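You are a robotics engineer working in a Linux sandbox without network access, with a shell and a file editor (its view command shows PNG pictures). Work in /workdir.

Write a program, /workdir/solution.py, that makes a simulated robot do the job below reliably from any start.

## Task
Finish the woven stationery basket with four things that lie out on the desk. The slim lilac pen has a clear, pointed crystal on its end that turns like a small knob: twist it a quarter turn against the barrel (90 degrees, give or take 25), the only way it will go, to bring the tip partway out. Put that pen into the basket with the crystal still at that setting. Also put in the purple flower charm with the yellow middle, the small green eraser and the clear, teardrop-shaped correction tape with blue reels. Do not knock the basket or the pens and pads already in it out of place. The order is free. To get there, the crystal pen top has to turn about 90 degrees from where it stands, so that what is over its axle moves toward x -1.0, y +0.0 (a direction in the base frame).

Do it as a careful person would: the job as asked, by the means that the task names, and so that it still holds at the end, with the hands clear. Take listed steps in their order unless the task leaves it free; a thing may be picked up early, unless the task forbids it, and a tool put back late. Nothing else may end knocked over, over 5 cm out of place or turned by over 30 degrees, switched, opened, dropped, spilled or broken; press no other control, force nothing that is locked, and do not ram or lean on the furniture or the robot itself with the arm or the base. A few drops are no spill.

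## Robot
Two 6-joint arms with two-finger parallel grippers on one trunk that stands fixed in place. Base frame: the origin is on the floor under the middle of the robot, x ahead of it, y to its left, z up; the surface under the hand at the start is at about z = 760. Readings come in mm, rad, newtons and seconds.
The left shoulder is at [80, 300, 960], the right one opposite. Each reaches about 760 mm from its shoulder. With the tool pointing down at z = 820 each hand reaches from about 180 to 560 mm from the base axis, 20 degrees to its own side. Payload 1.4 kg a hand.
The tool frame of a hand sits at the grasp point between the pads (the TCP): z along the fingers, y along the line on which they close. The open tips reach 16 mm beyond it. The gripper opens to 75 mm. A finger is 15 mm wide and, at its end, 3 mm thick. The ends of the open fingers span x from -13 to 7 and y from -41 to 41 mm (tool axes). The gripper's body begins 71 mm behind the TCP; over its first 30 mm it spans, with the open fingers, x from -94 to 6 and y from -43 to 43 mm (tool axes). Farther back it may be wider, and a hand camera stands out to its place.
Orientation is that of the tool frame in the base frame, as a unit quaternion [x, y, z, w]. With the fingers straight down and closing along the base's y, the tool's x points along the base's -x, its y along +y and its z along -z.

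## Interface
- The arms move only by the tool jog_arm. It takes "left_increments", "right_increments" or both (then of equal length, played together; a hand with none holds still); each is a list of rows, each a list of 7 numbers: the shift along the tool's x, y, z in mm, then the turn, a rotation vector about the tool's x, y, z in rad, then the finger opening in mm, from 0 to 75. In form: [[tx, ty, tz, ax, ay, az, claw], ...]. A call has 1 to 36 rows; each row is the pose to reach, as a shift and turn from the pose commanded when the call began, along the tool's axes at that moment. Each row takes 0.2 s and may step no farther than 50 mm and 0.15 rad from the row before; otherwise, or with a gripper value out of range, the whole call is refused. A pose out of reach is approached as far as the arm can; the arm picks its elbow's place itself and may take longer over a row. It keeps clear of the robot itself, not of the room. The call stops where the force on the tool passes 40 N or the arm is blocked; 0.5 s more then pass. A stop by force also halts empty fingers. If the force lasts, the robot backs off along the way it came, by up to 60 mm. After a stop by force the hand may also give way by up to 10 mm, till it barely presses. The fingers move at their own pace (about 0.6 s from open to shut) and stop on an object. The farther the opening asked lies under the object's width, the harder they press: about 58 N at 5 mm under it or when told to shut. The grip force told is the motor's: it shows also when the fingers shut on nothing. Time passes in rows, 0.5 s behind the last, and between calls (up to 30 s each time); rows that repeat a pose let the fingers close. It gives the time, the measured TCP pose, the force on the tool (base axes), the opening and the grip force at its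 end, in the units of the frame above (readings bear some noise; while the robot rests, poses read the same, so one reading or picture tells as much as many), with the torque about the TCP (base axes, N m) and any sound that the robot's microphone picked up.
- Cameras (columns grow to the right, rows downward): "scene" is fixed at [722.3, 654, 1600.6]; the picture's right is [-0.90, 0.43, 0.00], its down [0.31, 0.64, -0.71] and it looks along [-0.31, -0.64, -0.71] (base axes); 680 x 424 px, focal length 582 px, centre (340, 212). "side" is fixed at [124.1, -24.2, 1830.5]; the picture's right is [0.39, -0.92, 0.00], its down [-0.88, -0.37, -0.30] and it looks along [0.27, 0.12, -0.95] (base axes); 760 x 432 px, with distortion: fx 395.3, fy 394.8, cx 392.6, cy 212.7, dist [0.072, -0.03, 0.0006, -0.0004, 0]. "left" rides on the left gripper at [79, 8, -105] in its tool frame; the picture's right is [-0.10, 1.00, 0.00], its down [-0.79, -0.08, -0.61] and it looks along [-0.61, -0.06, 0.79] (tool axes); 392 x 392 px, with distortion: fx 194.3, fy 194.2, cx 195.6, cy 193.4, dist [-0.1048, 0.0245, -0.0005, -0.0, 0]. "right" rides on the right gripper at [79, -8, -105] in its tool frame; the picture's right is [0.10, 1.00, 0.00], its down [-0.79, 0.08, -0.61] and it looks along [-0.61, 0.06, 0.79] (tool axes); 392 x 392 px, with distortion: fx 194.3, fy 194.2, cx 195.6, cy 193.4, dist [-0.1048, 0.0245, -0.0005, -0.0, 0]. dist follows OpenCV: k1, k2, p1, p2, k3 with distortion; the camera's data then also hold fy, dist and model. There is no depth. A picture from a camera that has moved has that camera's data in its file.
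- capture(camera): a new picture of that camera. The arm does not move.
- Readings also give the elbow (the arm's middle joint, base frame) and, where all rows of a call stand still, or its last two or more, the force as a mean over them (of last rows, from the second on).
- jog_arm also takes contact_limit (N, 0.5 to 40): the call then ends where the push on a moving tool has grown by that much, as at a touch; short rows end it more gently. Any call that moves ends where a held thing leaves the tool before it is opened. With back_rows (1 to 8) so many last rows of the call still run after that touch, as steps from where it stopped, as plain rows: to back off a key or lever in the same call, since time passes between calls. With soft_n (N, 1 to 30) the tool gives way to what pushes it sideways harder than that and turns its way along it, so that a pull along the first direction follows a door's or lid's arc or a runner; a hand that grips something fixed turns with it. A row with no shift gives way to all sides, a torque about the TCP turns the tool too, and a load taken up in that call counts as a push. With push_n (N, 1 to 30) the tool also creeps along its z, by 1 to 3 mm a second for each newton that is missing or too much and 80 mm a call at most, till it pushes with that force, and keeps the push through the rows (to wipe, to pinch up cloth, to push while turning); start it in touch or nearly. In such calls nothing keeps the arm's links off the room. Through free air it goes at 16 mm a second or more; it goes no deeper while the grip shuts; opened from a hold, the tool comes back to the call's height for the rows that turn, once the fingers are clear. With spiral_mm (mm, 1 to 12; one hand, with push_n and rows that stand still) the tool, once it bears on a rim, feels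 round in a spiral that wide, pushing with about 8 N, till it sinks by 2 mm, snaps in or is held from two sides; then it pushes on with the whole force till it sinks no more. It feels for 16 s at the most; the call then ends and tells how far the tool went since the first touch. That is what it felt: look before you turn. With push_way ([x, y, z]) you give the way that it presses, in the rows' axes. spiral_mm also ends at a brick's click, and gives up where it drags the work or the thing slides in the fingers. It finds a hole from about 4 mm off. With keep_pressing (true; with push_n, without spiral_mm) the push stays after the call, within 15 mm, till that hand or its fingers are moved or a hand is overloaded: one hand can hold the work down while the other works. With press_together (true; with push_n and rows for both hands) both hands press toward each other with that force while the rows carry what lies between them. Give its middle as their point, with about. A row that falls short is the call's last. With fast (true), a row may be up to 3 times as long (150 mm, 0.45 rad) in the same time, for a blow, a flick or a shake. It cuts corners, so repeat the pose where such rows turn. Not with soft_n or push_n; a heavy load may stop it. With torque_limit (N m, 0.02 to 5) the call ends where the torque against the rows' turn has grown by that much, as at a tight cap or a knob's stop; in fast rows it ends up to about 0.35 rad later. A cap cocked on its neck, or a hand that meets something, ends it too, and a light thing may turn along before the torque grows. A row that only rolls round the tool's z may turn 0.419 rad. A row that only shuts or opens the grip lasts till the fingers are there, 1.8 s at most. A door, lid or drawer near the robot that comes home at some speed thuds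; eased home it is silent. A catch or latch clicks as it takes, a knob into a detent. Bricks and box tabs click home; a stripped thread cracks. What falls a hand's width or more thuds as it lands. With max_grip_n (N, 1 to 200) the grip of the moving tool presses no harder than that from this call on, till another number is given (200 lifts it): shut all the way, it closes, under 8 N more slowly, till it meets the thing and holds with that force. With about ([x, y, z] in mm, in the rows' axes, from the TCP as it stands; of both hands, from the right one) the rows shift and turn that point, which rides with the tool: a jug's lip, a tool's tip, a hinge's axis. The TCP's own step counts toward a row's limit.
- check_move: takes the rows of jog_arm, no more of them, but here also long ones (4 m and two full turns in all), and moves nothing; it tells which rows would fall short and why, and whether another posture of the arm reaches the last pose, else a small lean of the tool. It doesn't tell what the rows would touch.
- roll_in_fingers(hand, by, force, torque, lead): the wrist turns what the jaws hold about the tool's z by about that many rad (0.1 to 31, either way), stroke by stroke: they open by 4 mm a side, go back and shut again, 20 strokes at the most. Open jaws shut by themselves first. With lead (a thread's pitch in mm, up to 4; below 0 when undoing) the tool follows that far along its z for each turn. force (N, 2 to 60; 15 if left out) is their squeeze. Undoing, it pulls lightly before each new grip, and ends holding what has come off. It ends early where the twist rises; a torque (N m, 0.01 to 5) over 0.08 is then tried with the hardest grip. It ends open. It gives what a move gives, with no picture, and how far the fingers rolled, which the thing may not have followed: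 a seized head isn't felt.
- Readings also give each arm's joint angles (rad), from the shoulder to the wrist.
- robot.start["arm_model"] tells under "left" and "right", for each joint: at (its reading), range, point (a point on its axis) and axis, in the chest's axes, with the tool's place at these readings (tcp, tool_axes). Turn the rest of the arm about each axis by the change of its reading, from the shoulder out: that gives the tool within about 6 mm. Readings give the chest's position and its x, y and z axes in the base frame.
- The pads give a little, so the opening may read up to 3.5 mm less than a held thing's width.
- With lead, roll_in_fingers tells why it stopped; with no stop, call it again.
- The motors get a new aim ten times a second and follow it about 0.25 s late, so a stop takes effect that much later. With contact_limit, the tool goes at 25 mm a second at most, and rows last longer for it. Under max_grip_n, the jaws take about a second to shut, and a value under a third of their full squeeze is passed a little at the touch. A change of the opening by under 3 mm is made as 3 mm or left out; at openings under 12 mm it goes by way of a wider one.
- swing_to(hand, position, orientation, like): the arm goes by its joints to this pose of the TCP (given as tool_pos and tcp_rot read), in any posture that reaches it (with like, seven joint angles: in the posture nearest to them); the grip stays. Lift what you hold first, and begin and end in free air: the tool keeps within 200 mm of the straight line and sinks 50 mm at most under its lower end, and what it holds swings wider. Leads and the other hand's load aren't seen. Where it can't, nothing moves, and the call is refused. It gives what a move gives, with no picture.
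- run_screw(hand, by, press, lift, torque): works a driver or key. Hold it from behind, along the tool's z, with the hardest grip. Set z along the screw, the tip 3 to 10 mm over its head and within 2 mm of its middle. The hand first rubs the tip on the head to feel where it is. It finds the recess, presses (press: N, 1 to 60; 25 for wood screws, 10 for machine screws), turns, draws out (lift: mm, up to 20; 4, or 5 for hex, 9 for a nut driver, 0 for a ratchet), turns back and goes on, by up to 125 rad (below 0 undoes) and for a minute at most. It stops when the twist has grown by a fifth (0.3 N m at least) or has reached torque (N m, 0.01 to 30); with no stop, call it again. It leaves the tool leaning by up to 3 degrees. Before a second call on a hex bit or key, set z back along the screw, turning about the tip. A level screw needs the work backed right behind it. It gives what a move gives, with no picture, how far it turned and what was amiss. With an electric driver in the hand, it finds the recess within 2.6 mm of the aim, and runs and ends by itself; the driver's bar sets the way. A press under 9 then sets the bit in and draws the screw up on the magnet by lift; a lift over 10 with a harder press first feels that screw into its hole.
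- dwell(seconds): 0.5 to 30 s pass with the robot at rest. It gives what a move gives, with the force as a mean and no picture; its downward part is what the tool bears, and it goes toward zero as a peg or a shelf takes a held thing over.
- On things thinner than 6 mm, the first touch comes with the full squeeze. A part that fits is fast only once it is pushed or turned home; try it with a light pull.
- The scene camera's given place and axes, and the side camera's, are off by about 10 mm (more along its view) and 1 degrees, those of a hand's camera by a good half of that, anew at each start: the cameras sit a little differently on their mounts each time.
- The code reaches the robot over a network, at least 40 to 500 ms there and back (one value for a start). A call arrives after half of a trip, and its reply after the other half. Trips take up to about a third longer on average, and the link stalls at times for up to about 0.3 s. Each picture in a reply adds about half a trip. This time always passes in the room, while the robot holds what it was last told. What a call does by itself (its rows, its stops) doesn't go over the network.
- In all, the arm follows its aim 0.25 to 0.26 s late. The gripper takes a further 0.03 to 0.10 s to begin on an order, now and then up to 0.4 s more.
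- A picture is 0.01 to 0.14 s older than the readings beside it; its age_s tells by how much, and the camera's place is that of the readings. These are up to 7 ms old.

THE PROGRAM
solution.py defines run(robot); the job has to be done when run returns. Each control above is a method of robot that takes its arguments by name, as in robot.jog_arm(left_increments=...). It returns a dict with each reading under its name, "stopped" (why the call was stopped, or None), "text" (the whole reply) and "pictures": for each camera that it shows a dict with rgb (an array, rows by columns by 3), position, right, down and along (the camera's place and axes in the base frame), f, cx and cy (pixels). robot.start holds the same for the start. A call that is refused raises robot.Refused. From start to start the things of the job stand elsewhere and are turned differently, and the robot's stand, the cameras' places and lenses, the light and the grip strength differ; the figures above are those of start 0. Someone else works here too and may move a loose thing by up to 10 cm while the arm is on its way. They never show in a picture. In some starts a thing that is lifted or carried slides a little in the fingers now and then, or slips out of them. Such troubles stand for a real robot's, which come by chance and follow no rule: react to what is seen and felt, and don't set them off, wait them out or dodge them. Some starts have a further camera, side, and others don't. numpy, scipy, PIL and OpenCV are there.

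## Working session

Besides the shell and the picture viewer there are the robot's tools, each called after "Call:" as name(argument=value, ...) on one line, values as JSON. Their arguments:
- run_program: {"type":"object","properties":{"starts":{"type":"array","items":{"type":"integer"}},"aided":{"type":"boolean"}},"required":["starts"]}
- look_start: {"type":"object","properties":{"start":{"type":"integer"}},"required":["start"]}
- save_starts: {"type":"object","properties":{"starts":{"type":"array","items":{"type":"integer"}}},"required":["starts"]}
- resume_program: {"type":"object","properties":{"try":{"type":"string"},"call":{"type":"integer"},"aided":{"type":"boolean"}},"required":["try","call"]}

Start 0 reads:
time_s: 0.0
left_tool_pos: [398.1, 299.6, 885.8]
left_tcp_rot: [0.003, 1.0, -0.001, 0.003]
left_force: [-0.3, -0.6, -0.7]
left_torque: [-0.02, 0.0, -0.02]
left_grip_width: 75.0
left_gripper_force: 0.0
left_joint angles: [0.002, 0.464, 0.0, 1.627, 1.044, 1.569, -0.003]
left_elbow: [198.0, 300.1, 1195.9]
right_tool_pos: [398.0, -299.6, 884.2]
right_tcp_rot: [-0.005, 1.0, -0.003, 0.002]
right_force: [-0.5, -0.1, 0.6]
right_torque: [-0.01, 0.03, 0.0]
right_grip_width: 75.0
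right_gripper_force: 0.0
right_joint angles: [0.005, 0.468, 0.0, 1.628, 1.042, 1.578, -0.005]
right_elbow: [198.9, -299.1, 1196.1]
chest position: [-0.1, -0.0, 960.0]
chest axes: [[1.0, 0.0, 0.0], [0.0, 1.0, 0.0], [0.0, 0.0, 1.0]]
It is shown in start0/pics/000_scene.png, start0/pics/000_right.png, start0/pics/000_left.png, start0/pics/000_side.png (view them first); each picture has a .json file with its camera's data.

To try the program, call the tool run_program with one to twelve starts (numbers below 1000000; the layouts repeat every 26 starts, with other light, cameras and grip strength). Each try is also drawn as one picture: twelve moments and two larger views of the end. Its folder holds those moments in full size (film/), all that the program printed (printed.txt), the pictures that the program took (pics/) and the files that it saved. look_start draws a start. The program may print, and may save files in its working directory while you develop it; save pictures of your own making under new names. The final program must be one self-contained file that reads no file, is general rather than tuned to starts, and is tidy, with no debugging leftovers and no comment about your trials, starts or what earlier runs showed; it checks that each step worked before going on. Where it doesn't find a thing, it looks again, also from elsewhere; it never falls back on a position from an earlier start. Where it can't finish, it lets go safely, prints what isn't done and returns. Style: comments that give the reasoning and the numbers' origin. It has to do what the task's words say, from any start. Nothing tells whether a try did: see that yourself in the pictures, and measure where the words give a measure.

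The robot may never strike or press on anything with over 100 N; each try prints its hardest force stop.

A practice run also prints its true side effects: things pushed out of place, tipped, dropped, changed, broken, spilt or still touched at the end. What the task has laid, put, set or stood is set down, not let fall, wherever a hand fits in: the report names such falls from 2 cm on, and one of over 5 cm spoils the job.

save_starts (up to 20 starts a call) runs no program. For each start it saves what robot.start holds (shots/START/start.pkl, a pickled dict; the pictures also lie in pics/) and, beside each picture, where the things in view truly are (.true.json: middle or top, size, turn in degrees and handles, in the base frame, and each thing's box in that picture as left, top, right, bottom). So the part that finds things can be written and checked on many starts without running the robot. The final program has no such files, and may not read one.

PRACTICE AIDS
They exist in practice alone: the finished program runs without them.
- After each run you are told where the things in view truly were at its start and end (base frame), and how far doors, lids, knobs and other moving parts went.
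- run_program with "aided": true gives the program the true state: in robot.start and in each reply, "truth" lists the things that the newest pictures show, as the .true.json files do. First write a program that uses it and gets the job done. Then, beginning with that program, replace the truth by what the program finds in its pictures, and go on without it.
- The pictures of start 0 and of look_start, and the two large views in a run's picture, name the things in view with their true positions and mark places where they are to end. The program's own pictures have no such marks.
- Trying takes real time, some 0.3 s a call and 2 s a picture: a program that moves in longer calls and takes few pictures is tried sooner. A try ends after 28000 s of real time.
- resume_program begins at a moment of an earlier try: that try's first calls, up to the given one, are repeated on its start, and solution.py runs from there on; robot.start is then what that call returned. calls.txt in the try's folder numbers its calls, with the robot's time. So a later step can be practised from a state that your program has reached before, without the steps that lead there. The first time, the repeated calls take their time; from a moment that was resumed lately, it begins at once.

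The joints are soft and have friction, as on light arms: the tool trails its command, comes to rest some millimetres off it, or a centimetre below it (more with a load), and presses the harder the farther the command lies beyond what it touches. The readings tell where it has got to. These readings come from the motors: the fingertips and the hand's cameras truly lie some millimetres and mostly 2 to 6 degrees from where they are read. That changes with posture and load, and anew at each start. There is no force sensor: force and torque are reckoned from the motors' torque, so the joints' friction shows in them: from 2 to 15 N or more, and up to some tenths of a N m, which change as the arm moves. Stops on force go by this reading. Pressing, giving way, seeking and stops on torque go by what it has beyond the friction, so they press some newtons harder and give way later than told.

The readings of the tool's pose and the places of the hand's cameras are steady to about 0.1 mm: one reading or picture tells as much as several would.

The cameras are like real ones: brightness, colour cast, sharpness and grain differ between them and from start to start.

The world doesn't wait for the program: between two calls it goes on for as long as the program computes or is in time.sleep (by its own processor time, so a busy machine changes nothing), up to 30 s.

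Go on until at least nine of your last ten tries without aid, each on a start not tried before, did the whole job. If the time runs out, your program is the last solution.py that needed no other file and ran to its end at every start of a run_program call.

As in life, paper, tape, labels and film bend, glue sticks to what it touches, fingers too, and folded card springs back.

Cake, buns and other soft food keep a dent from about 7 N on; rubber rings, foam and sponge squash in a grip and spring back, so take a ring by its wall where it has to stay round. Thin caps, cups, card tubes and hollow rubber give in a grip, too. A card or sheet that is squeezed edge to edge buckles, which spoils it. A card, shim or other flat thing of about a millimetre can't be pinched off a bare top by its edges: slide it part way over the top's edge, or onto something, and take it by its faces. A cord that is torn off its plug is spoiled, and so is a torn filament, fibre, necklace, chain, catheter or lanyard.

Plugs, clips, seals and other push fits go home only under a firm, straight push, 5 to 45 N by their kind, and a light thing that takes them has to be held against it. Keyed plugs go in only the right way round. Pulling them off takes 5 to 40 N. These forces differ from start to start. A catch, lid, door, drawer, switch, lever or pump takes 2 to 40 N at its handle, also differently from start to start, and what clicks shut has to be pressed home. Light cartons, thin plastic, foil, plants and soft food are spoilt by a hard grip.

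```bash
cd /workdir; ls -laR . | head -50; cat start0/pics/*.json; nproc; free -g; python3 -c "import cv2, numpy, scipy; print(cv2.__version__, numpy.__version__, scipy.__version__)"; pip list 2>/dev/null
```

```text
.:
total 16
drwxr-xr-x  4 agent agent 4096 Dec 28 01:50 .
drwxr-xr-x 22 root  root  4096 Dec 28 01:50 ..
drwxr-xr-x  2 agent agent 4096 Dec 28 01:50 pics
drwxr-xr-x  3 agent agent 4096 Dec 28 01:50 start0

./pics:
total 8
drwxr-xr-x 2 agent agent 4096 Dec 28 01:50 .
drwxr-xr-x 4 agent agent 4096 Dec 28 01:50 ..

./start0:
total 12
drwxr-xr-x 3 agent agent 4096 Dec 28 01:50 .
drwxr-xr-x 4 agent agent 4096 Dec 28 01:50 ..
drwxr-xr-x 2 agent agent 4096 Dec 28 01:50 pics

./start0/pics:
total 1428
drwxr-xr-x 2 agent agent   4096 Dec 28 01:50 .
drwxr-xr-x 3 agent agent   4096 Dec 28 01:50 ..
-rw-r--r-- 1 agent agent    274 Jan  1  1970 000_left.json
-rw-r--r-- 1 agent agent 214679 Jan  1  1970 000_left.png
-rw-r--r-- 1 agent agent    272 Jan  1  1970 000_right.json
-rw-r--r-- 1 agent agent 228705 Jan  1  1970 000_right.png
-rw-r--r-- 1 agent agent    195 Jan  1  1970 000_scene.json
-rw-r--r-- 1 agent agent 485645 Jan  1  1970 000_scene.png
-rw-r--r-- 1 agent agent    272 Jan  1  1970 000_side.json
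-rw-r--r-- 1 agent agent 501300 Jan  1  1970 000_side.png
{"position": [318.1, 307.5, 990.5], "right": [0.1013, 0.9948, -0.0037], "down": [0.7825, -0.0774, 0.6178], "along": [0.6143, -0.0655, -0.7863], "f": 194.3, "cx": 195.6, "cy": 193.4, "fy": 194.2, "dist": [-0.1048, 0.0245, -0.0005, -0.0, 0], "model": "radial", "age_s": 0.048}{"position": [318.4, -307.9, 989.0], "right": [-0.1091, 0.994, -0.0103], "down": [0.7832, 0.0923, 0.6149], "along": [0.6122, 0.059, -0.7886], "f": 194.3, "cx": 195.6, "cy": 193.4, "fy": 194.2, "dist": [-0.1048, 0.0245, -0.0005, -0.0, 0], "model": "radial", "age_s": 0.038}{"position": [722.3, 654.0, 1600.6], "right": [-0.902, 0.4317, 0.0], "down": [0.3053, 0.6378, -0.7071], "along": [-0.3053, -0.6378, -0.7071], "f": 582.5, "cx": 340.0, "cy": 212.0, "age_s": 0.035}{"position": [124.1, -24.2, 1830.5], "right": [0.3883, -0.9215, 0.0], "down": [-0.8796, -0.3706, -0.2984], "along": [0.2749, 0.1159, -0.9545], "f": 395.3, "cx": 392.6, "cy": 212.7, "fy": 394.8, "dist": [0.072, -0.03, 0.0006, -0.0004, 0], "model": "radial", "age_s": 0.022}2
               total        used        free      shared  buff/cache   available
Mem:               3           0           3           0           0           3
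Swap:              0           0           0
4.12.0 2.3.5 1.16.1
```

View /workdir/start0/pics/000_scene.png

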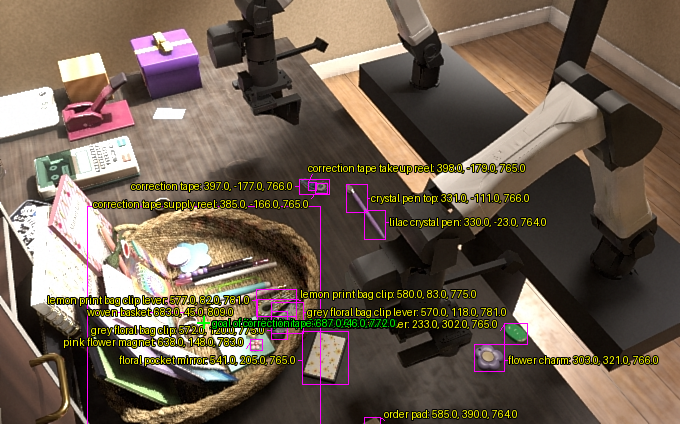

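View /workdir/start0/pics/000_right.png

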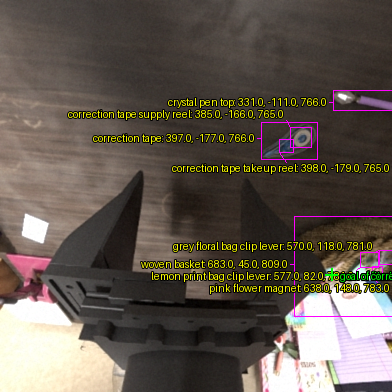

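View /workdir/start0/pics/000_left.png

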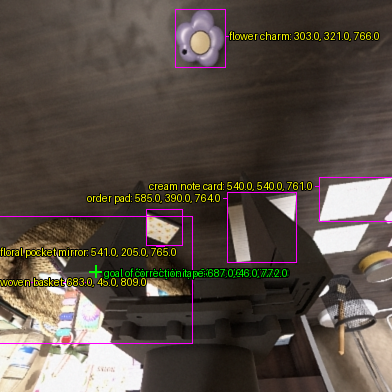

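View /workdir/start0/pics/000_side.png

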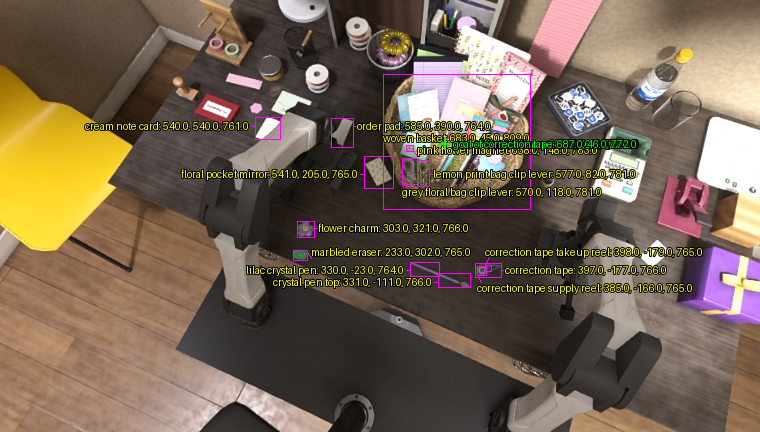

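Call:
save_starts(starts=[0,1,2,3,4,5,6,7,8,9,10,11,12,13,14,15,16,17,18,19])

```text
shots/0: start.pkl, pics/000_scene.true.json, pics/000_right.true.json, pics/000_left.true.json, pics/000_side.true.json
shots/1: start.pkl, pics/000_scene.true.json, pics/000_right.true.json, pics/000_left.true.json, pics/000_side.true.json
shots/2: start.pkl, pics/000_scene.true.json, pics/000_right.true.json, pics/000_left.true.json, pics/000_side.true.json
shots/3: start.pkl, pics/000_scene.true.json, pics/000_right.true.json, pics/000_left.true.json, pics/000_side.true.json
shots/4: start.pkl, pics/000_scene.true.json, pics/000_right.true.json, pics/000_left.true.json, pics/000_side.true.json
shots/5: start.pkl, pics/000_scene.true.json, pics/000_right.true.json, pics/000_left.true.json, pics/000_side.true.json
shots/6: start.pkl, pics/000_scene.true.json, pics/000_right.true.json, pics/000_left.true.json, pics/000_side.true.json
shots/7: start.pkl, pics/000_scene.true.json, pics/000_right.true.json, pics/000_left.true.json, pics/000_side.true.json
shots/8: start.pkl, pics/000_scene.true.json, pics/000_right.true.json, pics/000_left.true.json, pics/000_side.true.json
shots/9: start.pkl, pics/000_scene.true.json, pics/000_right.true.json, pics/000_left.true.json, pics/000_side.true.json
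shots/10: start.pkl, pics/000_scene.true.json, pics/000_right.true.json, pics/000_left.true.json, pics/000_side.true.json
shots/11: start.pkl, pics/000_scene.true.json, pics/000_right.true.json, pics/000_left.true.json, pics/000_side.true.json
shots/12: start.pkl, pics/000_scene.true.json, pics/000_right.true.json, pics/000_left.true.json, pics/000_side.true.json
shots/13: start.pkl, pics/000_scene.true.json, pics/000_right.true.json, pics/000_left.true.json, pics/000_side.true.json
shots/14: start.pkl, pics/000_scene.true.json, pics/000_right.true.json, pics/000_left.true.json, pics/000_side.true.json
shots/15: start.pkl, pics/000_scene.true.json, pics/000_right.true.json, pics/000_left.true.json, pics/000_side.true.json
shots/16: start.pkl, pics/000_scene.true.json, pics/000_right.true.json, pics/000_left.true.json, pics/000_side.true.json
shots/17: start.pkl, pics/000_scene.true.json, pics/000_right.true.json, pics/000_left.true.json, pics/000_side.true.json
shots/18: start.pkl, pics/000_scene.true.json, pics/000_right.true.json, pics/000_left.true.json, pics/000_side.true.json
shots/19: start.pkl, pics/000_scene.true.json, pics/000_right.true.json, pics/000_left.true.json, pics/000_side.true.json
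```

Call:
save_starts(starts=[20,21,22,23,24,25])

```text
shots/20: start.pkl, pics/000_scene.true.json, pics/000_right.true.json, pics/000_left.true.json, pics/000_side.true.json
shots/21: start.pkl, pics/000_scene.true.json, pics/000_right.true.json, pics/000_left.true.json, pics/000_side.true.json
shots/22: start.pkl, pics/000_scene.true.json, pics/000_right.true.json, pics/000_left.true.json, pics/000_side.true.json
shots/23: start.pkl, pics/000_scene.true.json, pics/000_right.true.json, pics/000_left.true.json, pics/000_side.true.json
shots/24: start.pkl, pics/000_scene.true.json, pics/000_right.true.json, pics/000_left.true.json, pics/000_side.true.json
shots/25: start.pkl, pics/000_scene.true.json, pics/000_right.true.json, pics/000_left.true.json, pics/000_side.true.json
```

```bash
cd /workdir; ls shots/0 shots/0/pics; cat shots/0/pics/000_side.true.json; echo; python3 -c "
import pickle
s=pickle.load(open('shots/0/start.pkl','rb'))
for k,v in s.items():
    if k=='pictures':
        for c,p in v.items(): print(c,{a:(b if a!='rgb' else b.shape) for a,b in p.items()})
    else: print(k,':',v)
"; python3 --version; python3 -c "import torch" ; python3 -c "import sklearn"; python3 -c "import matplotlib"; which gcc g++ cc
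```

```text
shots/0:
pics
start.pkl

shots/0/pics:
000_left.json
000_left.png
000_left.true.json
000_right.json
000_right.png
000_right.true.json
000_scene.json
000_scene.png
000_scene.true.json
000_side.json
000_side.png
000_side.true.json
{"time_s": 0.0, "things": [{"name": "lilac crystal pen", "centre": [330.0, -23.0, 764.0], "size": [7.0, 7.0, 81.0], "yaw": 0.0, "tilt": 89, "foot_top_z": [760.0, 769.0], "box": [410, 262, 439, 276]}, {"name": "crystal pen top", "centre": [331.0, -111.0, 766.0], "moves": "turns", "axis": [0.0, -1.0, 0.02], "pivot": [330.0, -50.0, 765.0], "now": 0.0, "shut_open": [0.0, 180.0], "box": [438, 273, 470, 287]}, {"name": "woven basket", "centre": [683.0, 45.0, 809.0], "size": [411.0, 393.0, 98.0], "yaw": -90.0, "tilt": 0, "foot_top_z": [760.0, 858.0], "handles": [[798.0, -132.0, 852.0], [785.0, 233.0, 842.0]], "box": [383, 74, 530, 209]}, {"name": "flower charm", "centre": [303.0, 321.0, 766.0], "size": [48.0, 45.0, 12.0], "yaw": -164.0, "tilt": 0, "foot_top_z": [760.0, 772.0], "box": [297, 221, 314, 237]}, {"name": "marbled eraser", "centre": [233.0, 302.0, 765.0], "size": [27.0, 39.0, 10.0], "yaw": -163.0, "tilt": 0, "foot_top_z": [760.0, 770.0], "box": [293, 250, 307, 260]}, {"name": "correction tape", "centre": [397.0, -177.0, 766.0], "size": [31.0, 68.0, 12.0], "yaw": -134.0, "tilt": 0, "foot_top_z": [760.0, 772.0], "box": [475, 263, 501, 277]}, {"name": "correction tape takeup reel", "centre": [398.0, -179.0, 765.0], "moves": "turns", "axis": [0.0, 0.0, 1.0], "pivot": [398.0, -179.0, 766.0], "now": 0.0, "shut_open": [0.0, 360.0], "box": [485, 265, 491, 271]}, {"name": "correction tape supply reel", "centre": [385.0, -166.0, 765.0], "moves": "turns", "axis": [0.0, 0.0, 1.0], "pivot": [385.0, -166.0, 766.0], "now": 0.0, "shut_open": [0.0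, 360.0], "box": [477, 266, 486, 275]}, {"name": "floral pocket mirror", "centre": [541.0, 205.0, 765.0], "size": [85.0, 56.0, 9.0], "yaw": -130.0, "tilt": 0, "foot_top_z": [760.0, 769.0], "box": [364, 156, 393, 188]}, {"name": "order pad", "centre": [585.0, 390.0, 764.0], "size": [105.0, 148.0, 8.0], "yaw": -86.0, "tilt": 0, "foot_top_z": [760.0, 768.0], "box": [331, 118, 353, 147]}, {"name": "grey floral bag clip lever", "centre": [570.0, 118.0, 781.0], "moves": "turns", "axis": [-0.58, 0.82, 0.0], "pivot": [569.0, 118.0, 780.0], "now": -0.0, "shut_open": [0.0, 20.0], "box": [402, 158, 417, 184]}, {"name": "grey floral bag clip", "centre": [572.0, 120.0, 775.0], "size": [34.0, 75.0, 11.0], "yaw": -55.0, "tilt": 0, "foot_top_z": [769.0, 780.0]}, {"name": "lemon print bag clip lever", "centre": [577.0, 82.0, 781.0], "moves": "turns", "axis": [-0.35, 0.94, 0.0], "pivot": [576.0, 81.0, 780.0], "now": -0.0, "shut_open": [0.0, 20.0], "box": [417, 160, 429, 186]}, {"name": "pink flower magnet", "centre": [638.0, 148.0, 783.0], "size": [20.0, 20.0, 10.0], "yaw": -90.0, "tilt": 0, "foot_top_z": [778.0, 788.0], "box": [406, 145, 413, 151]}, {"name": "lemon print bag clip", "centre": [580.0, 83.0, 775.0], "size": [34.0, 75.0, 11.0], "yaw": -69.0, "tilt": 0, "foot_top_z": [769.0, 780.0]}, {"name": "cream note card", "centre": [540.0, 540.0, 761.0], "size": [100.0, 75.0, 1.0], "yaw": -90.0, "tilt": 0, "foot_top_z": [760.0, 761.0], "box": [255, 117, 280, 139]}]}
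stopped : None
text : time_s: 0.0
left_tool_pos: [398.1, 299.6, 885.8]
left_tcp_rot: [0.003, 1.0, -0.001, 0.003]
left_force: [-0.3, -0.6, -0.7]
left_torque: [-0.02, 0.0, -0.02]
left_grip_width: 75.0
left_gripper_force: 0.0
left_joint angles: [0.002, 0.464, 0.0, 1.627, 1.044, 1.569, -0.003]
left_elbow: [198.0, 300.1, 1195.9]
right_tool_pos: [398.0, -299.6, 884.2]
right_tcp_rot: [-0.005, 1.0, -0.003, 0.002]
right_force: [-0.5, -0.1, 0.6]
right_torque: [-0.01, 0.03, 0.0]
right_grip_width: 75.0
right_gripper_force: 0.0
right_joint angles: [0.005, 0.468, 0.0, 1.628, 1.042, 1.578, -0.005]
right_elbow: [198.9, -299.1, 1196.1]
chest position: [-0.1, -0.0, 960.0]
chest axes: [[1.0, 0.0, 0.0], [0.0, 1.0, 0.0], [0.0, 0.0, 1.0]]
time_s : 0.0
left_tool_pos : [398.1, 299.6, 885.8]
left_tcp_rot : [0.003, 1.0, -0.001, 0.003]
left_force : [-0.3, -0.6, -0.7]
left_torque : [-0.02, 0.0, -0.02]
left_grip_width : 75.0
left_gripper_force : 0.0
left_joint angles : [0.002, 0.464, 0.0, 1.627, 1.044, 1.569, -0.003]
left_elbow : [198.0, 300.1, 1195.9]
right_tool_pos : [398.0, -299.6, 884.2]
right_tcp_rot : [-0.005, 1.0, -0.003, 0.002]
right_force : [-0.5, -0.1, 0.6]
right_torque : [-0.01, 0.03, 0.0]
right_grip_width : 75.0
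right_gripper_force : 0.0
right_joint angles : [0.005, 0.468, 0.0, 1.628, 1.042, 1.578, -0.005]
right_elbow : [198.9, -299.1, 1196.1]
chest position : [-0.1, -0.0, 960.0]
chest axes : [[1.0, 0.0, 0.0], [0.0, 1.0, 0.0], [0.0, 0.0, 1.0]]
scene {'position': array([ 722.3,  654. , 1600.6]), 'right': array([-0.902 ,  0.4317,  0.    ]), 'down': array([ 0.3053,  0.6378, -0.7071]), 'along': array([-0.3053, -0.6378, -0.7071]), 'f': 582.5, 'cx': 340.0, 'cy': 212.0, 'age_s': 0.035, 'rgb': (424, 680, 3)}
right {'position': array([ 318.4, -307.9,  989. ]), 'right': array([-0.1091,  0.994 , -0.0103]), 'down': array([0.7832, 0.0923, 0.6149]), 'along': array([ 0.6122,  0.059 , -0.7886]), 'f': 194.3, 'cx': 195.6, 'cy': 193.4, 'fy': 194.2, 'dist': array([-0.1048,  0.0245, -0.0005, -0.    ,  0.    ]), 'model': 'radial', 'age_s': 0.038, 'rgb': (392, 392, 3)}
left {'position': array([318.1, 307.5, 990.5]), 'right': array([ 0.1013,  0.9948, -0.0037]), 'down': array([ 0.7825, -0.0774,  0.6178]), 'along': array([ 0.6143, -0.0655, -0.7863]), 'f': 194.3, 'cx': 195.6, 'cy': 193.4, 'fy': 194.2, 'dist': array([-0.1048,  0.0245, -0.0005, -0.    ,  0.    ]), 'model': 'radial', 'age_s': 0.048, 'rgb': (392, 392, 3)}
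side {'position': array([ 124.1,  -24.2, 1830.5]), 'right': array([ 0.3883, -0.9215,  0.    ]), 'down': array([-0.8796, -0.3706, -0.2984]), 'along': array([ 0.2749,  0.1159, -0.9545]), 'f': 395.3, 'cx': 392.6, 'cy': 212.7, 'fy': 394.8, 'dist': array([ 0.072 , -0.03  ,  0.0006, -0.0004,  0.    ]), 'model': 'radial', 'age_s': 0.022, 'rgb': (432, 760, 3)}
arm_model : {'left': {'at': [0.00105, 0.46478, 0.0, 1.62665, 1.04406, 1.56835, -0.00419], 'range': [[-2.58309, 3.01942], [-1.53589, 2.05949], [0.0, 0.0], [0.03491, 3.05433], [-1.53589, 1.53589], [0.03491, 3.10669], [-2.05949, 2.05949]], 'point': [[60.0, 300.0, -40.9], [80.0, 300.0, 0.0], [80.0, 300.0, 0.0], [198.3, 299.8, 236.0], [440.7, 299.6, 166.2], [480.7, 299.6, 92.4], [441.4, 299.5, 56.9]], 'axis': [[0.0, 0.0, -1.0], [0.001, 1.0, 0.0], [0.0, 0.0, 0.0], [0.001, 1.0, 0.0], [0.001, 1.0, 0.0], [1.0, -0.001, 0.0061], [-0.0061, 0.0024, 1.0]], 'slides': [False, False, False, False, False, False, False], 'tcp': [398.2, 299.5, -74.4], 'tool_axes': [[-1.0, 0.0052, -0.0061], [0.0052, 1.0, -0.0024], [0.0061, -0.0024, -1.0]]}, 'right': {'at': [0.00489, 0.4681, 0.0, 1.62769, 1.04196, 1.57848, -0.00506], 'range': [[-2.58309, 3.01942], [-1.53589, 2.05949], [0.0, 0.0], [0.03491, 3.05433], [-1.53589, 1.53589], [0.03491, 3.10669], [-2.05949, 2.05949]], 'point': [[60.0, -300.0, -40.9], [80.0, -299.9, 0.0], [80.0, -299.9, 0.0], [199.1, -299.3, 235.6], [441.2, -298.1, 164.8], [481.0, -298.0, 90.9], [441.6, -298.4, 55.5]], 'axis': [[0.0, 0.0, 1.0], [-0.0049, 1.0, 0.0], [0.0, 0.0, 0.0], [-0.0049, 1.0, 0.0], [-0.0049, 1.0, 0.0], [-1.0, -0.0049, -0.0039], [0.0039, -0.0076, -1.0]], 'slides': [False, False, False, False, False, False, False], 'tcp': [398.1, -299.8, -75.7], 'tool_axes': [[-0.9999, -0.01, -0.0038], [-0.0099, 0.9999, -0.0076], [0.0039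, -0.0076, -1.0]]}}
Python 3.13.15Traceback (most recent call last):
  File "<string>", line 1, in <module>
    import torch
ModuleNotFoundError: No module named 'torch'
Traceback (most recent call last):
  File "<string>", line 1, in <module>
    import sklearn
ModuleNotFoundError: No module named 'sklearn'
Traceback (most recent call last):
  File "<string>", line 1, in <module>
    import matplotlib
ModuleNotFoundError: No module named 'matplotlib'
which: no gcc in (/usr/local/sbin:/usr/local/bin:/usr/sbin:/usr/bin:/sbin:/bin)
which: no g++ in (/usr/local/sbin:/usr/local/bin:/usr/sbin:/usr/bin:/sbin:/bin)
which: no cc in (/usr/local/sbin:/usr/local/bin:/usr/sbin:/usr/bin:/sbin:/bin)
```

```bash
cd /workdir; mkdir -p dev view; cat > dev/common.py <<'E'
import pickle, json, glob, os, numpy as np, cv2
def load(n):
    s=pickle.load(open(f'/workdir/shots/{n}/start.pkl','rb'))
    T={}
    for f in glob.glob(f'/workdir/shots/{n}/pics/*.true.json'):
        cam=os.path.basename(f).split('_')[1].split('.')[0]
        for t in json.load(open(f))['things']:
            d=T.setdefault(t['name'],dict(t,boxes={}))
            if 'box' in t: d['boxes'][cam]=t['box']
    return s,T
def save(name,rgb):
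    cv2.imwrite('/workdir/view/'+name,cv2.cvtColor(rgb,cv2.COLOR_RGB2BGR))
E
cd dev; python3 -c "
from common import *
for n in range(26):
    s,T=load(n)
    print(n,list(s['pictures']),s['pictures']['scene']['position'],s['left_tool_pos'],s['right_tool_pos'])
    for k in ['lilac crystal pen','crystal pen top','woven basket','flower charm','marbled eraser','correction tape']:
        t=T.get(k)
        if t: print('    ',k,t['centre'],t.get('size'),t.get('yaw'),t.get('axis',''),t.get('now',''),t.get('foot_top_z',''),list(t['boxes']))
        else: print('    ',k,None)
"
```

```text
0 ['scene', 'right', 'left', 'side'] [ 722.3  654.  1600.6] [398.1, 299.6, 885.8] [398.0, -299.6, 884.2]
     lilac crystal pen [330.0, -23.0, 764.0] [7.0, 7.0, 81.0] 0.0   [760.0, 769.0] ['side', 'scene']
     crystal pen top [331.0, -111.0, 766.0] None None [0.0, -1.0, 0.02] 0.0  ['side', 'scene', 'right']
     woven basket [683.0, 45.0, 809.0] [411.0, 393.0, 98.0] -90.0   [760.0, 858.0] ['side', 'scene', 'right', 'left']
     flower charm [303.0, 321.0, 766.0] [48.0, 45.0, 12.0] -164.0   [760.0, 772.0] ['side', 'scene', 'left']
     marbled eraser [233.0, 302.0, 765.0] [27.0, 39.0, 10.0] -163.0   [760.0, 770.0] ['side', 'scene']
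     correction tape [397.0, -177.0, 766.0] [31.0, 68.0, 12.0] -134.0   [760.0, 772.0] ['side', 'scene', 'right']
1 ['scene', 'right', 'left', 'side'] [1035.3  538.7 1481.7] [396.3, 301.5, 885.0] [398.3, -299.5, 884.5]
     lilac crystal pen [380.0, -123.0, 764.0] [7.0, 7.0, 81.0] 0.0   [760.0, 769.0] ['side', 'scene', 'right']
     crystal pen top [381.0, -211.0, 766.0] None None [0.0, -1.0, 0.02] 0.0  ['side', 'scene', 'right']
     woven basket [733.0, -55.0, 809.0] [411.0, 393.0, 98.0] -90.0   [760.0, 858.0] ['side', 'scene', 'right', 'left']
     flower charm [346.0, 139.0, 766.0] [48.0, 45.0, 12.0] -50.0   [760.0, 772.0] ['side', 'scene', 'left']
     marbled eraser [368.0, 222.0, 765.0] [27.0, 39.0, 10.0] -150.0   [760.0, 770.0] ['side', 'scene', 'left']
     correction tape [378.0, -339.0, 766.0] [31.0, 68.0, 12.0] 71.0   [760.0, 772.0] ['side', 'scene', 'right']
2 ['scene', 'right', 'left', 'side'] [ 816.5 -484.2 1742.7] [397.7, 299.5, 885.5] [398.7, -297.2, 884.3]
     lilac crystal pen [330.0, -73.0, 764.0] [7.0, 7.0, 81.0] 0.0   [760.0, 769.0] ['side', 'scene', 'right']
     crystal pen top [331.0, -161.0, 766.0] None None [0.0, -1.0, 0.02] 0.0  ['side', 'scene', 'right']
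     woven basket [683.0, -5.0, 809.0] [411.0, 393.0, 98.0] -90.0   [760.0, 858.0] ['side', 'scene', 'right', 'left']
     flower charm [413.0, 100.0, 766.0] [48.0, 45.0, 12.0] -6.0   [760.0, 772.0] ['side', 'scene', 'left']
     marbled eraser [363.0, 289.0, 765.0] [27.0, 39.0, 10.0] 91.0   [760.0, 770.0] ['side', 'scene', 'left']
     correction tape [298.0, -381.0, 766.0] [31.0, 68.0, 12.0] 145.0   [760.0, 772.0] ['side', 'scene', 'right']
3 ['scene', 'right', 'left', 'side'] [ 969.2  166.5 1727.4] [394.7, 300.8, 888.2] [397.0, -300.2, 884.4]
     lilac crystal pen [380.0, -123.0, 764.0] [7.0, 7.0, 81.0] 0.0   [760.0, 769.0] ['side', 'scene', 'right']
     crystal pen top [381.0, -211.0, 766.0] None None [0.0, -1.0, 0.02] 0.0  ['side', 'scene', 'right']
     woven basket [733.0, -55.0, 809.0] [411.0, 393.0, 98.0] -90.0   [760.0, 858.0] ['side', 'scene', 'right', 'left']
     flower charm [315.0, 45.0, 766.0] [48.0, 45.0, 12.0] 166.0   [760.0, 772.0] ['side', 'scene']
     marbled eraser [519.0, 318.0, 765.0] [27.0, 39.0, 10.0] -25.0   [760.0, 770.0] ['side', 'scene', 'left']
     correction tape [458.0, -453.0, 766.0] [31.0, 68.0, 12.0] -155.0   [760.0, 772.0] ['side', 'scene', 'right']
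4 ['scene', 'right', 'left', 'side'] [ 934.8 -748.4 1500.7] [398.0, 300.7, 884.6] [396.7, -297.5, 884.2]
     lilac crystal pen [380.0, -73.0, 764.0] [7.0, 7.0, 81.0] 0.0   [760.0, 769.0] ['side', 'scene', 'right']
     crystal pen top [381.0, -161.0, 766.0] None None [0.0, -1.0, 0.02] 0.0  ['side', 'scene', 'right']
     woven basket [733.0, -5.0, 809.0] [411.0, 393.0, 98.0] -90.0   [760.0, 858.0] ['side', 'scene', 'right', 'left']
     flower charm [393.0, 236.0, 766.0] [48.0, 45.0, 12.0] -97.0   [760.0, 772.0] ['side', 'scene', 'left']
     marbled eraser [359.0, 310.0, 765.0] [27.0, 39.0, 10.0] 172.0   [760.0, 770.0] ['side', 'scene', 'left']
     correction tape [317.0, -379.0, 766.0] [31.0, 68.0, 12.0] 12.0   [760.0, 772.0] ['side', 'scene', 'right']
5 ['scene', 'right', 'left', 'side'] [ 686.1  819.2 1939. ] [397.9, 300.2, 886.4] [397.5, -299.9, 884.5]
     lilac crystal pen [330.0, -73.0, 764.0] [7.0, 7.0, 81.0] 0.0   [760.0, 769.0] ['side', 'scene', 'right']
     crystal pen top [331.0, -161.0, 766.0] None None [0.0, -1.0, 0.02] 0.0  ['side', 'scene', 'right']
     woven basket [683.0, -5.0, 809.0] [411.0, 393.0, 98.0] -90.0   [760.0, 858.0] ['side', 'scene', 'right', 'left']
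     flower charm [307.0, 184.0, 766.0] [48.0, 45.0, 12.0] 171.0   [760.0, 772.0] ['side', 'scene', 'left']
     marbled eraser [375.0, 364.0, 765.0] [27.0, 39.0, 10.0] 154.0   [760.0, 770.0] ['side', 'scene', 'left']
     correction tape [433.0, -319.0, 766.0] [31.0, 68.0, 12.0] -119.0   [760.0, 772.0] ['side', 'scene', 'right']
6 ['scene', 'right', 'left', 'side'] [ 938.4 -371.6 1678.2] [396.6, 300.0, 884.9] [396.6, -299.8, 884.3]
     lilac crystal pen [330.0, -73.0, 764.0] [7.0, 7.0, 81.0] 0.0   [760.0, 769.0] ['side', 'scene', 'right']
     crystal pen top [331.0, -161.0, 766.0] None None [0.0, -1.0, 0.02] 0.0  ['side', 'scene', 'right']
     woven basket [683.0, -5.0, 809.0] [411.0, 393.0, 98.0] -90.0   [760.0, 858.0] ['side', 'scene', 'right', 'left']
     flower charm [286.0, 86.0, 766.0] [48.0, 45.0, 12.0] 87.0   [760.0, 772.0] ['side', 'scene', 'left']
     marbled eraser [397.0, 274.0, 765.0] [27.0, 39.0, 10.0] 163.0   [760.0, 770.0] ['side', 'scene', 'left']
     correction tape [426.0, -418.0, 766.0] [31.0, 68.0, 12.0] -140.0   [760.0, 772.0] ['side', 'scene', 'right']
7 ['scene', 'right', 'left', 'side'] [ 962.9 -448.7 1659.5] [397.4, 300.7, 885.4] [398.0, -297.3, 884.4]
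     lilac crystal pen [330.0, -73.0, 764.0] [7.0, 7.0, 81.0] 0.0   [760.0, 769.0] ['side', 'scene', 'right']
     crystal pen top [331.0, -161.0, 766.0] None None [0.0, -1.0, 0.02] 0.0  ['side', 'scene', 'right']
     woven basket [683.0, -5.0, 809.0] [411.0, 393.0, 98.0] -90.0   [760.0, 858.0] ['side', 'scene', 'right', 'left']
     flower charm [417.0, 62.0, 766.0] [48.0, 45.0, 12.0] -173.0   [760.0, 772.0] ['side', 'scene', 'right', 'left']
     marbled eraser [437.0, 173.0, 765.0] [27.0, 39.0, 10.0] -57.0   [760.0, 770.0] ['side', 'scene', 'left']
     correction tape [366.0, -421.0, 766.0] [31.0, 68.0, 12.0] -98.0   [760.0, 772.0] ['side', 'scene', 'right']
8 ['scene', 'right', 'left', 'side'] [ 939.8  367.1 1737.1] [397.6, 300.4, 885.6] [397.8, -299.4, 884.4]
     lilac crystal pen [330.0, -73.0, 764.0] [7.0, 7.0, 81.0] 0.0   [760.0, 769.0] ['side', 'scene', 'right']
     crystal pen top [331.0, -161.0, 766.0] None None [0.0, -1.0, 0.02] 0.0  ['side', 'scene', 'right']
     woven basket [683.0, -5.0, 809.0] [411.0, 393.0, 98.0] -90.0   [760.0, 858.0] ['side', 'scene', 'right', 'left']
     flower charm [387.0, 87.0, 766.0] [48.0, 45.0, 12.0] -113.0   [760.0, 772.0] ['side', 'scene', 'left']
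     marbled eraser [308.0, 364.0, 765.0] [27.0, 39.0, 10.0] 39.0   [760.0, 770.0] ['side', 'scene', 'left']
     correction tape [275.0, -277.0, 766.0] [31.0, 68.0, 12.0] -136.0   [760.0, 772.0] ['side', 'scene', 'right']
9 ['scene', 'right', 'left', 'side'] [ 231.6  831.2 1475.6] [398.9, 297.1, 886.0] [396.9, -299.8, 884.1]
     lilac crystal pen [330.0, -23.0, 764.0] [7.0, 7.0, 81.0] 0.0   [760.0, 769.0] ['side', 'scene']
     crystal pen top [331.0, -111.0, 766.0] None None [0.0, -1.0, 0.02] 0.0  ['side', 'scene', 'right']
     woven basket [683.0, 45.0, 809.0] [411.0, 393.0, 98.0] -90.0   [760.0, 858.0] ['side', 'scene', 'right', 'left']
     flower charm [382.0, 132.0, 766.0] [48.0, 45.0, 12.0] -23.0   [760.0, 772.0] ['side', 'scene', 'left']
     marbled eraser [411.0, 350.0, 765.0] [27.0, 39.0, 10.0] 19.0   [760.0, 770.0] ['side', 'scene', 'left']
     correction tape [258.0, -240.0, 766.0] [31.0, 68.0, 12.0] 11.0   [760.0, 772.0] ['side', 'scene', 'right']
10 ['scene', 'right', 'left', 'side'] [ 936.4 -525.7 1558.7] [397.5, 300.9, 886.2] [397.7, -303.1, 884.5]
     lilac crystal pen [380.0, -23.0, 764.0] [7.0, 7.0, 81.0] 0.0   [760.0, 769.0] ['side', 'scene', 'right']
     crystal pen top [381.0, -111.0, 766.0] None None [0.0, -1.0, 0.02] 0.0  ['side', 'scene', 'right']
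     woven basket [733.0, 45.0, 809.0] [411.0, 393.0, 98.0] -90.0   [760.0, 858.0] ['side', 'scene', 'right', 'left']
     flower charm [364.0, 198.0, 766.0] [48.0, 45.0, 12.0] 40.0   [760.0, 772.0] ['side', 'scene', 'left']
     marbled eraser [297.0, 307.0, 765.0] [27.0, 39.0, 10.0] 97.0   [760.0, 770.0] ['side', 'scene', 'left']
     correction tape [501.0, -280.0, 766.0] [31.0, 68.0, 12.0] 46.0   [760.0, 772.0] ['side', 'scene', 'right']
11 ['scene', 'right', 'left', 'side'] [ 892.9 -621.  1612.9] [397.2, 300.2, 885.9] [398.0, -300.9, 884.8]
     lilac crystal pen [380.0, -23.0, 764.0] [7.0, 7.0, 81.0] 0.0   [760.0, 769.0] ['side', 'scene', 'right']
     crystal pen top [381.0, -111.0, 766.0] None None [0.0, -1.0, 0.02] 0.0  ['side', 'scene', 'right']
     woven basket [733.0, 45.0, 809.0] [411.0, 393.0, 98.0] -90.0   [760.0, 858.0] ['side', 'scene', 'right', 'left']
     flower charm [409.0, 186.0, 766.0] [48.0, 45.0, 12.0] 10.0   [760.0, 772.0] ['side', 'scene', 'left']
     marbled eraser [492.0, 443.0, 765.0] [27.0, 39.0, 10.0] -28.0   [760.0, 770.0] ['side', 'scene', 'left']
     correction tape [435.0, -384.0, 766.0] [31.0, 68.0, 12.0] 161.0   [760.0, 772.0] ['side', 'scene', 'right']
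12 ['scene', 'right', 'left', 'side'] [ 646.8  727.1 1544.3] [396.9, 300.6, 884.9] [396.3, -297.7, 884.2]
     lilac crystal pen [380.0, -73.0, 764.0] [7.0, 7.0, 81.0] 0.0   [760.0, 769.0] ['side', 'scene', 'right']
     crystal pen top [381.0, -161.0, 766.0] None None [0.0, -1.0, 0.02] 0.0  ['side', 'scene', 'right']
     woven basket [733.0, -5.0, 809.0] [411.0, 393.0, 98.0] -90.0   [760.0, 858.0] ['side', 'scene', 'right', 'left']
     flower charm [309.0, 228.0, 766.0] [48.0, 45.0, 12.0] -172.0   [760.0, 772.0] ['side', 'scene', 'left']
     marbled eraser [484.0, 208.0, 765.0] [27.0, 39.0, 10.0] -7.0   [760.0, 770.0] ['side', 'scene', 'left']
     correction tape [468.0, -169.0, 766.0] [31.0, 68.0, 12.0] -26.0   [760.0, 772.0] ['side', 'scene', 'right']
13 ['scene', 'right', 'left', 'side'] [  898.7 -1321.2  1913.6] [397.3, 298.5, 886.0] [397.7, -302.7, 884.5]
     lilac crystal pen [280.0, -123.0, 764.0] [7.0, 7.0, 81.0] 0.0   [760.0, 769.0] ['side', 'scene', 'right']
     crystal pen top [281.0, -211.0, 766.0] None None [0.0, -1.0, 0.02] 0.0  ['side', 'scene', 'right']
     woven basket [633.0, -55.0, 809.0] [411.0, 393.0, 98.0] -90.0   [760.0, 858.0] ['side', 'scene', 'right', 'left']
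     flower charm [395.0, 95.0, 766.0] [48.0, 45.0, 12.0] 104.0   [760.0, 772.0] ['side', 'scene', 'left']
     marbled eraser [386.0, 221.0, 765.0] [27.0, 39.0, 10.0] 83.0   [760.0, 770.0] ['side', 'scene', 'left']
     correction tape [247.0, -274.0, 766.0] [31.0, 68.0, 12.0] -96.0   [760.0, 772.0] ['side', 'scene', 'right']
14 ['scene', 'right', 'left', 'side'] [ 909.6  588.1 1517.1] [397.8, 300.6, 885.3] [398.3, -299.6, 884.2]
     lilac crystal pen [330.0, -73.0, 764.0] [7.0, 7.0, 81.0] 0.0   [760.0, 769.0] ['side', 'scene', 'right']
     crystal pen top [331.0, -161.0, 766.0] None None [0.0, -1.0, 0.02] 0.0  ['side', 'scene', 'right']
     woven basket [683.0, -5.0, 809.0] [411.0, 393.0, 98.0] -90.0   [760.0, 858.0] ['side', 'scene', 'right', 'left']
     flower charm [431.0, 167.0, 766.0] [48.0, 45.0, 12.0] -95.0   [760.0, 772.0] ['side', 'scene', 'left']
     marbled eraser [389.0, 295.0, 765.0] [27.0, 39.0, 10.0] -87.0   [760.0, 770.0] ['side', 'scene', 'left']
     correction tape [406.0, -169.0, 766.0] [31.0, 68.0, 12.0] -79.0   [760.0, 772.0] ['side', 'scene', 'right']
15 ['scene', 'right', 'left', 'side'] [ 850.1  376.5 1721. ] [398.5, 300.9, 886.1] [396.1, -297.2, 884.1]
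     lilac crystal pen [330.0, -73.0, 764.0] [7.0, 7.0, 81.0] 0.0   [760.0, 769.0] ['side', 'scene', 'right']
     crystal pen top [331.0, -161.0, 766.0] None None [0.0, -1.0, 0.02] 0.0  ['side', 'scene', 'right']
     woven basket [683.0, -5.0, 809.0] [411.0, 393.0, 98.0] -90.0   [760.0, 858.0] ['side', 'scene', 'right', 'left']
     flower charm [413.0, 207.0, 766.0] [48.0, 45.0, 12.0] -103.0   [760.0, 772.0] ['side', 'scene', 'left']
     marbled eraser [272.0, 175.0, 765.0] [27.0, 39.0, 10.0] 77.0   [760.0, 770.0] ['side', 'scene', 'left']
     correction tape [307.0, -290.0, 766.0] [31.0, 68.0, 12.0] -144.0   [760.0, 772.0] ['side', 'scene', 'right']
16 ['scene', 'right', 'left', 'side'] [1025.9 -510.1 1529.9] [396.9, 300.5, 884.6] [398.6, -297.4, 884.4]
     lilac crystal pen [380.0, -73.0, 764.0] [7.0, 7.0, 81.0] 0.0   [760.0, 769.0] ['side', 'scene', 'right']
     crystal pen top [381.0, -161.0, 766.0] None None [0.0, -1.0, 0.02] 0.0  ['side', 'scene', 'right']
     woven basket [733.0, -5.0, 809.0] [411.0, 393.0, 98.0] -90.0   [760.0, 858.0] ['side', 'scene', 'right', 'left']
     flower charm [426.0, 71.0, 766.0] [48.0, 45.0, 12.0] 110.0   [760.0, 772.0] ['side', 'scene', 'left']
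     marbled eraser [329.0, 275.0, 765.0] [27.0, 39.0, 10.0] -114.0   [760.0, 770.0] ['side', 'scene', 'left']
     correction tape [431.0, -158.0, 766.0] [31.0, 68.0, 12.0] 31.0   [760.0, 772.0] ['side', 'scene', 'right']
17 ['scene', 'right', 'left', 'side'] [ 989.4  283.7 1711.8] [398.8, 298.9, 885.4] [397.6, -302.6, 884.5]
     lilac crystal pen [380.0, -123.0, 764.0] [7.0, 7.0, 81.0] 0.0   [760.0, 769.0] ['side', 'scene', 'right']
     crystal pen top [381.0, -211.0, 766.0] None None [0.0, -1.0, 0.02] 0.0  ['side', 'scene', 'right']
     woven basket [733.0, -55.0, 809.0] [411.0, 393.0, 98.0] -90.0   [760.0, 858.0] ['side', 'scene', 'right', 'left']
     flower charm [355.0, 181.0, 766.0] [48.0, 45.0, 12.0] -50.0   [760.0, 772.0] ['side', 'scene', 'left']
     marbled eraser [502.0, 289.0, 765.0] [27.0, 39.0, 10.0] -82.0   [760.0, 770.0] ['side', 'scene', 'left']
     correction tape [531.0, -329.0, 766.0] [31.0, 68.0, 12.0] 94.0   [760.0, 772.0] ['side', 'scene', 'right']
18 ['scene', 'right', 'left', 'side'] [ 836.7  707.1 1578.8] [398.0, 303.0, 885.5] [397.4, -303.2, 884.8]
     lilac crystal pen [330.0, -23.0, 764.0] [7.0, 7.0, 81.0] 0.0   [760.0, 769.0] ['side', 'scene']
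     crystal pen top [331.0, -111.0, 766.0] None None [0.0, -1.0, 0.02] 0.0  ['side', 'scene', 'right']
     woven basket [683.0, 45.0, 809.0] [411.0, 393.0, 98.0] -90.0   [760.0, 858.0] ['side', 'scene', 'right', 'left']
     flower charm [321.0, 352.0, 766.0] [48.0, 45.0, 12.0] -52.0   [760.0, 772.0] ['side', 'scene', 'left']
     marbled eraser [263.0, 235.0, 765.0] [27.0, 39.0, 10.0] -118.0   [760.0, 770.0] ['side', 'scene', 'left']
     correction tape [265.0, -267.0, 766.0] [31.0, 68.0, 12.0] 66.0   [760.0, 772.0] ['side', 'scene', 'right']
19 ['scene', 'right', 'left', 'side'] [ 167.8 -839.8 1447.5] [396.6, 301.5, 885.3] [397.2, -297.5, 884.7]
     lilac crystal pen [330.0, -73.0, 764.0] [7.0, 7.0, 81.0] 0.0   [760.0, 769.0] ['side', 'scene', 'right']
     crystal pen top [331.0, -161.0, 766.0] None None [0.0, -1.0, 0.02] 0.0  ['side', 'scene', 'right']
     woven basket [683.0, -5.0, 809.0] [411.0, 393.0, 98.0] -90.0   [760.0, 858.0] ['side', 'scene', 'right', 'left']
     flower charm [271.0, 204.0, 766.0] [48.0, 45.0, 12.0] 175.0   [760.0, 772.0] ['side', 'scene', 'left']
     marbled eraser [314.0, 143.0, 765.0] [27.0, 39.0, 10.0] 94.0   [760.0, 770.0] ['side', 'scene', 'left']
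     correction tape [477.0, -384.0, 766.0] [31.0, 68.0, 12.0] 143.0   [760.0, 772.0] ['side', 'scene', 'right']
20 ['scene', 'right', 'left', 'side'] [  97.8 -807.5 1497.4] [397.4, 297.4, 886.1] [397.8, -302.8, 884.9]
     lilac crystal pen [330.0, -123.0, 764.0] [7.0, 7.0, 81.0] 0.0   [760.0, 769.0] ['side', 'scene', 'right']
     crystal pen top [331.0, -211.0, 766.0] None None [0.0, -1.0, 0.02] 0.0  ['side', 'scene', 'right']
     woven basket [683.0, -55.0, 809.0] [411.0, 393.0, 98.0] -90.0   [760.0, 858.0] ['side', 'scene', 'right', 'left']
     flower charm [338.0, 153.0, 766.0] [48.0, 45.0, 12.0] 9.0   [760.0, 772.0] ['side', 'scene', 'left']
     marbled eraser [439.0, 116.0, 765.0] [27.0, 39.0, 10.0] 167.0   [760.0, 770.0] ['side', 'scene', 'left']
     correction tape [382.0, -496.0, 766.0] [31.0, 68.0, 12.0] 139.0   [760.0, 772.0] ['side', 'scene', 'right']
21 ['scene', 'right', 'left', 'side'] [ 837.8  492.7 1635.1] [397.0, 300.0, 885.6] [396.8, -302.7, 884.4]
     lilac crystal pen [280.0, -123.0, 764.0] [7.0, 7.0, 81.0] 0.0   [760.0, 769.0] ['side', 'scene', 'right']
     crystal pen top [281.0, -211.0, 766.0] None None [0.0, -1.0, 0.02] 0.0  ['side', 'scene', 'right']
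     woven basket [633.0, -55.0, 809.0] [411.0, 393.0, 98.0] -90.0   [760.0, 858.0] ['side', 'scene', 'right', 'left']
     flower charm [250.0, 112.0, 766.0] [48.0, 45.0, 12.0] 2.0   [760.0, 772.0] ['side', 'scene']
     marbled eraser [378.0, 151.0, 765.0] [27.0, 39.0, 10.0] -13.0   [760.0, 770.0] ['side', 'scene', 'left']
     correction tape [387.0, -287.0, 766.0] [31.0, 68.0, 12.0] -146.0   [760.0, 772.0] ['side', 'scene', 'right']
22 ['scene', 'right', 'left', 'side'] [1021.7 -311.1 1666.6] [393.5, 299.0, 892.8] [397.5, -297.5, 883.1]
     lilac crystal pen [380.0, -73.0, 764.0] [7.0, 7.0, 81.0] 0.0   [760.0, 769.0] ['side', 'scene', 'right']
     crystal pen top [381.0, -161.0, 766.0] None None [0.0, -1.0, 0.02] 0.0  ['side', 'scene', 'right']
     woven basket [733.0, -5.0, 809.0] [411.0, 393.0, 98.0] -90.0   [760.0, 858.0] ['side', 'scene', 'right', 'left']
     flower charm [372.0, 41.0, 766.0] [48.0, 45.0, 12.0] 18.0   [760.0, 772.0] ['side', 'scene', 'left']
     marbled eraser [371.0, 227.0, 765.0] [27.0, 39.0, 10.0] 7.0   [760.0, 770.0] ['side', 'scene', 'left']
     correction tape [452.0, -236.0, 766.0] [31.0, 68.0, 12.0] -48.0   [760.0, 772.0] ['side', 'scene', 'right']
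23 ['scene', 'right', 'left', 'side'] [ 468.6  670.1 1597.9] [394.9, 302.9, 887.1] [397.1, -302.8, 884.7]
     lilac crystal pen [330.0, -123.0, 764.0] [7.0, 7.0, 81.0] 0.0   [760.0, 769.0] ['side', 'scene', 'right']
     crystal pen top [331.0, -211.0, 766.0] None None [0.0, -1.0, 0.02] 0.0  ['side', 'scene', 'right']
     woven basket [683.0, -55.0, 809.0] [411.0, 393.0, 98.0] -90.0   [760.0, 858.0] ['side', 'scene', 'right', 'left']
     flower charm [240.0, 87.0, 766.0] [48.0, 45.0, 12.0] -106.0   [760.0, 772.0] ['side', 'scene']
     marbled eraser [264.0, 225.0, 765.0] [27.0, 39.0, 10.0] -107.0   [760.0, 770.0] ['side', 'scene', 'left']
     correction tape [518.0, -344.0, 766.0] [31.0, 68.0, 12.0] -149.0   [760.0, 772.0] ['side', 'scene', 'right']
24 ['scene', 'right', 'left', 'side'] [ 964.1  973.8 1793.8] [397.5, 299.7, 884.9] [398.2, -299.7, 884.0]
     lilac crystal pen [330.0, -73.0, 764.0] [7.0, 7.0, 81.0] 0.0   [760.0, 769.0] ['side', 'scene', 'right']
     crystal pen top [331.0, -161.0, 766.0] None None [0.0, -1.0, 0.02] 0.0  ['side', 'scene', 'right']
     woven basket [683.0, -5.0, 809.0] [411.0, 393.0, 98.0] -90.0   [760.0, 858.0] ['side', 'scene', 'right', 'left']
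     flower charm [481.0, 253.0, 766.0] [48.0, 45.0, 12.0] 106.0   [760.0, 772.0] ['side', 'scene', 'left']
     marbled eraser [324.0, 393.0, 765.0] [27.0, 39.0, 10.0] 163.0   [760.0, 770.0] ['side', 'scene', 'left']
     correction tape [285.0, -328.0, 766.0] [31.0, 68.0, 12.0] -107.0   [760.0, 772.0] ['side', 'scene', 'right']
25 ['scene', 'right', 'left', 'side'] [ 940.6  625.5 1432.5] [395.5, 301.1, 888.0] [397.6, -297.5, 884.6]
     lilac crystal pen [330.0, -73.0, 764.0] [7.0, 7.0, 81.0] 0.0   [760.0, 769.0] ['side', 'scene', 'right']
     crystal pen top [331.0, -161.0, 766.0] None None [0.0, -1.0, 0.02] 0.0  ['side', 'scene', 'right']
     woven basket [683.0, -5.0, 809.0] [411.0, 393.0, 98.0] -90.0   [760.0, 858.0] ['side', 'scene', 'right', 'left']
     flower charm [382.0, 51.0, 766.0] [48.0, 45.0, 12.0] -18.0   [760.0, 772.0] ['side', 'scene', 'left']
     marbled eraser [527.0, 236.0, 765.0] [27.0, 39.0, 10.0] 106.0   [760.0, 770.0] ['side', 'scene', 'left']
     correction tape [278.0, -331.0, 766.0] [31.0, 68.0, 12.0] 152.0   [760.0, 772.0] ['side', 'scene', 'right']
```

```bash
cd /workdir/dev; python3 -c "
from common import *
for part in range(3):
    ims=[]
    for n in range(part*9,min(26,part*9+9)):
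        s,T=load(n)
        im=s['pictures']['scene']['rgb'].copy()
        cv2.putText(im,str(n),(5,25),0,0.9,(255,255,0),2)
        ims.append(im)
    while len(ims)<9: ims.append(ims[0]*0)
    save(f'scenes{part}.png',np.vstack([np.hstack(ims[i*3:i*3+3]) for i in range(3)]))
s,T=load(0)
save('a.png',np.vstack([np.hstack([cv2.resize(s['pictures'][c]['rgb'],None,fx=2,fy=2,interpolation=cv2.INTER_CUBIC) for c in ['left','right']])]))
save('b.png',cv2.resize(s['pictures']['scene']['rgb'],None,fx=2.5,fy=2.5,interpolation=cv2.INTER_CUBIC))
"
```

```text
(no output)
```

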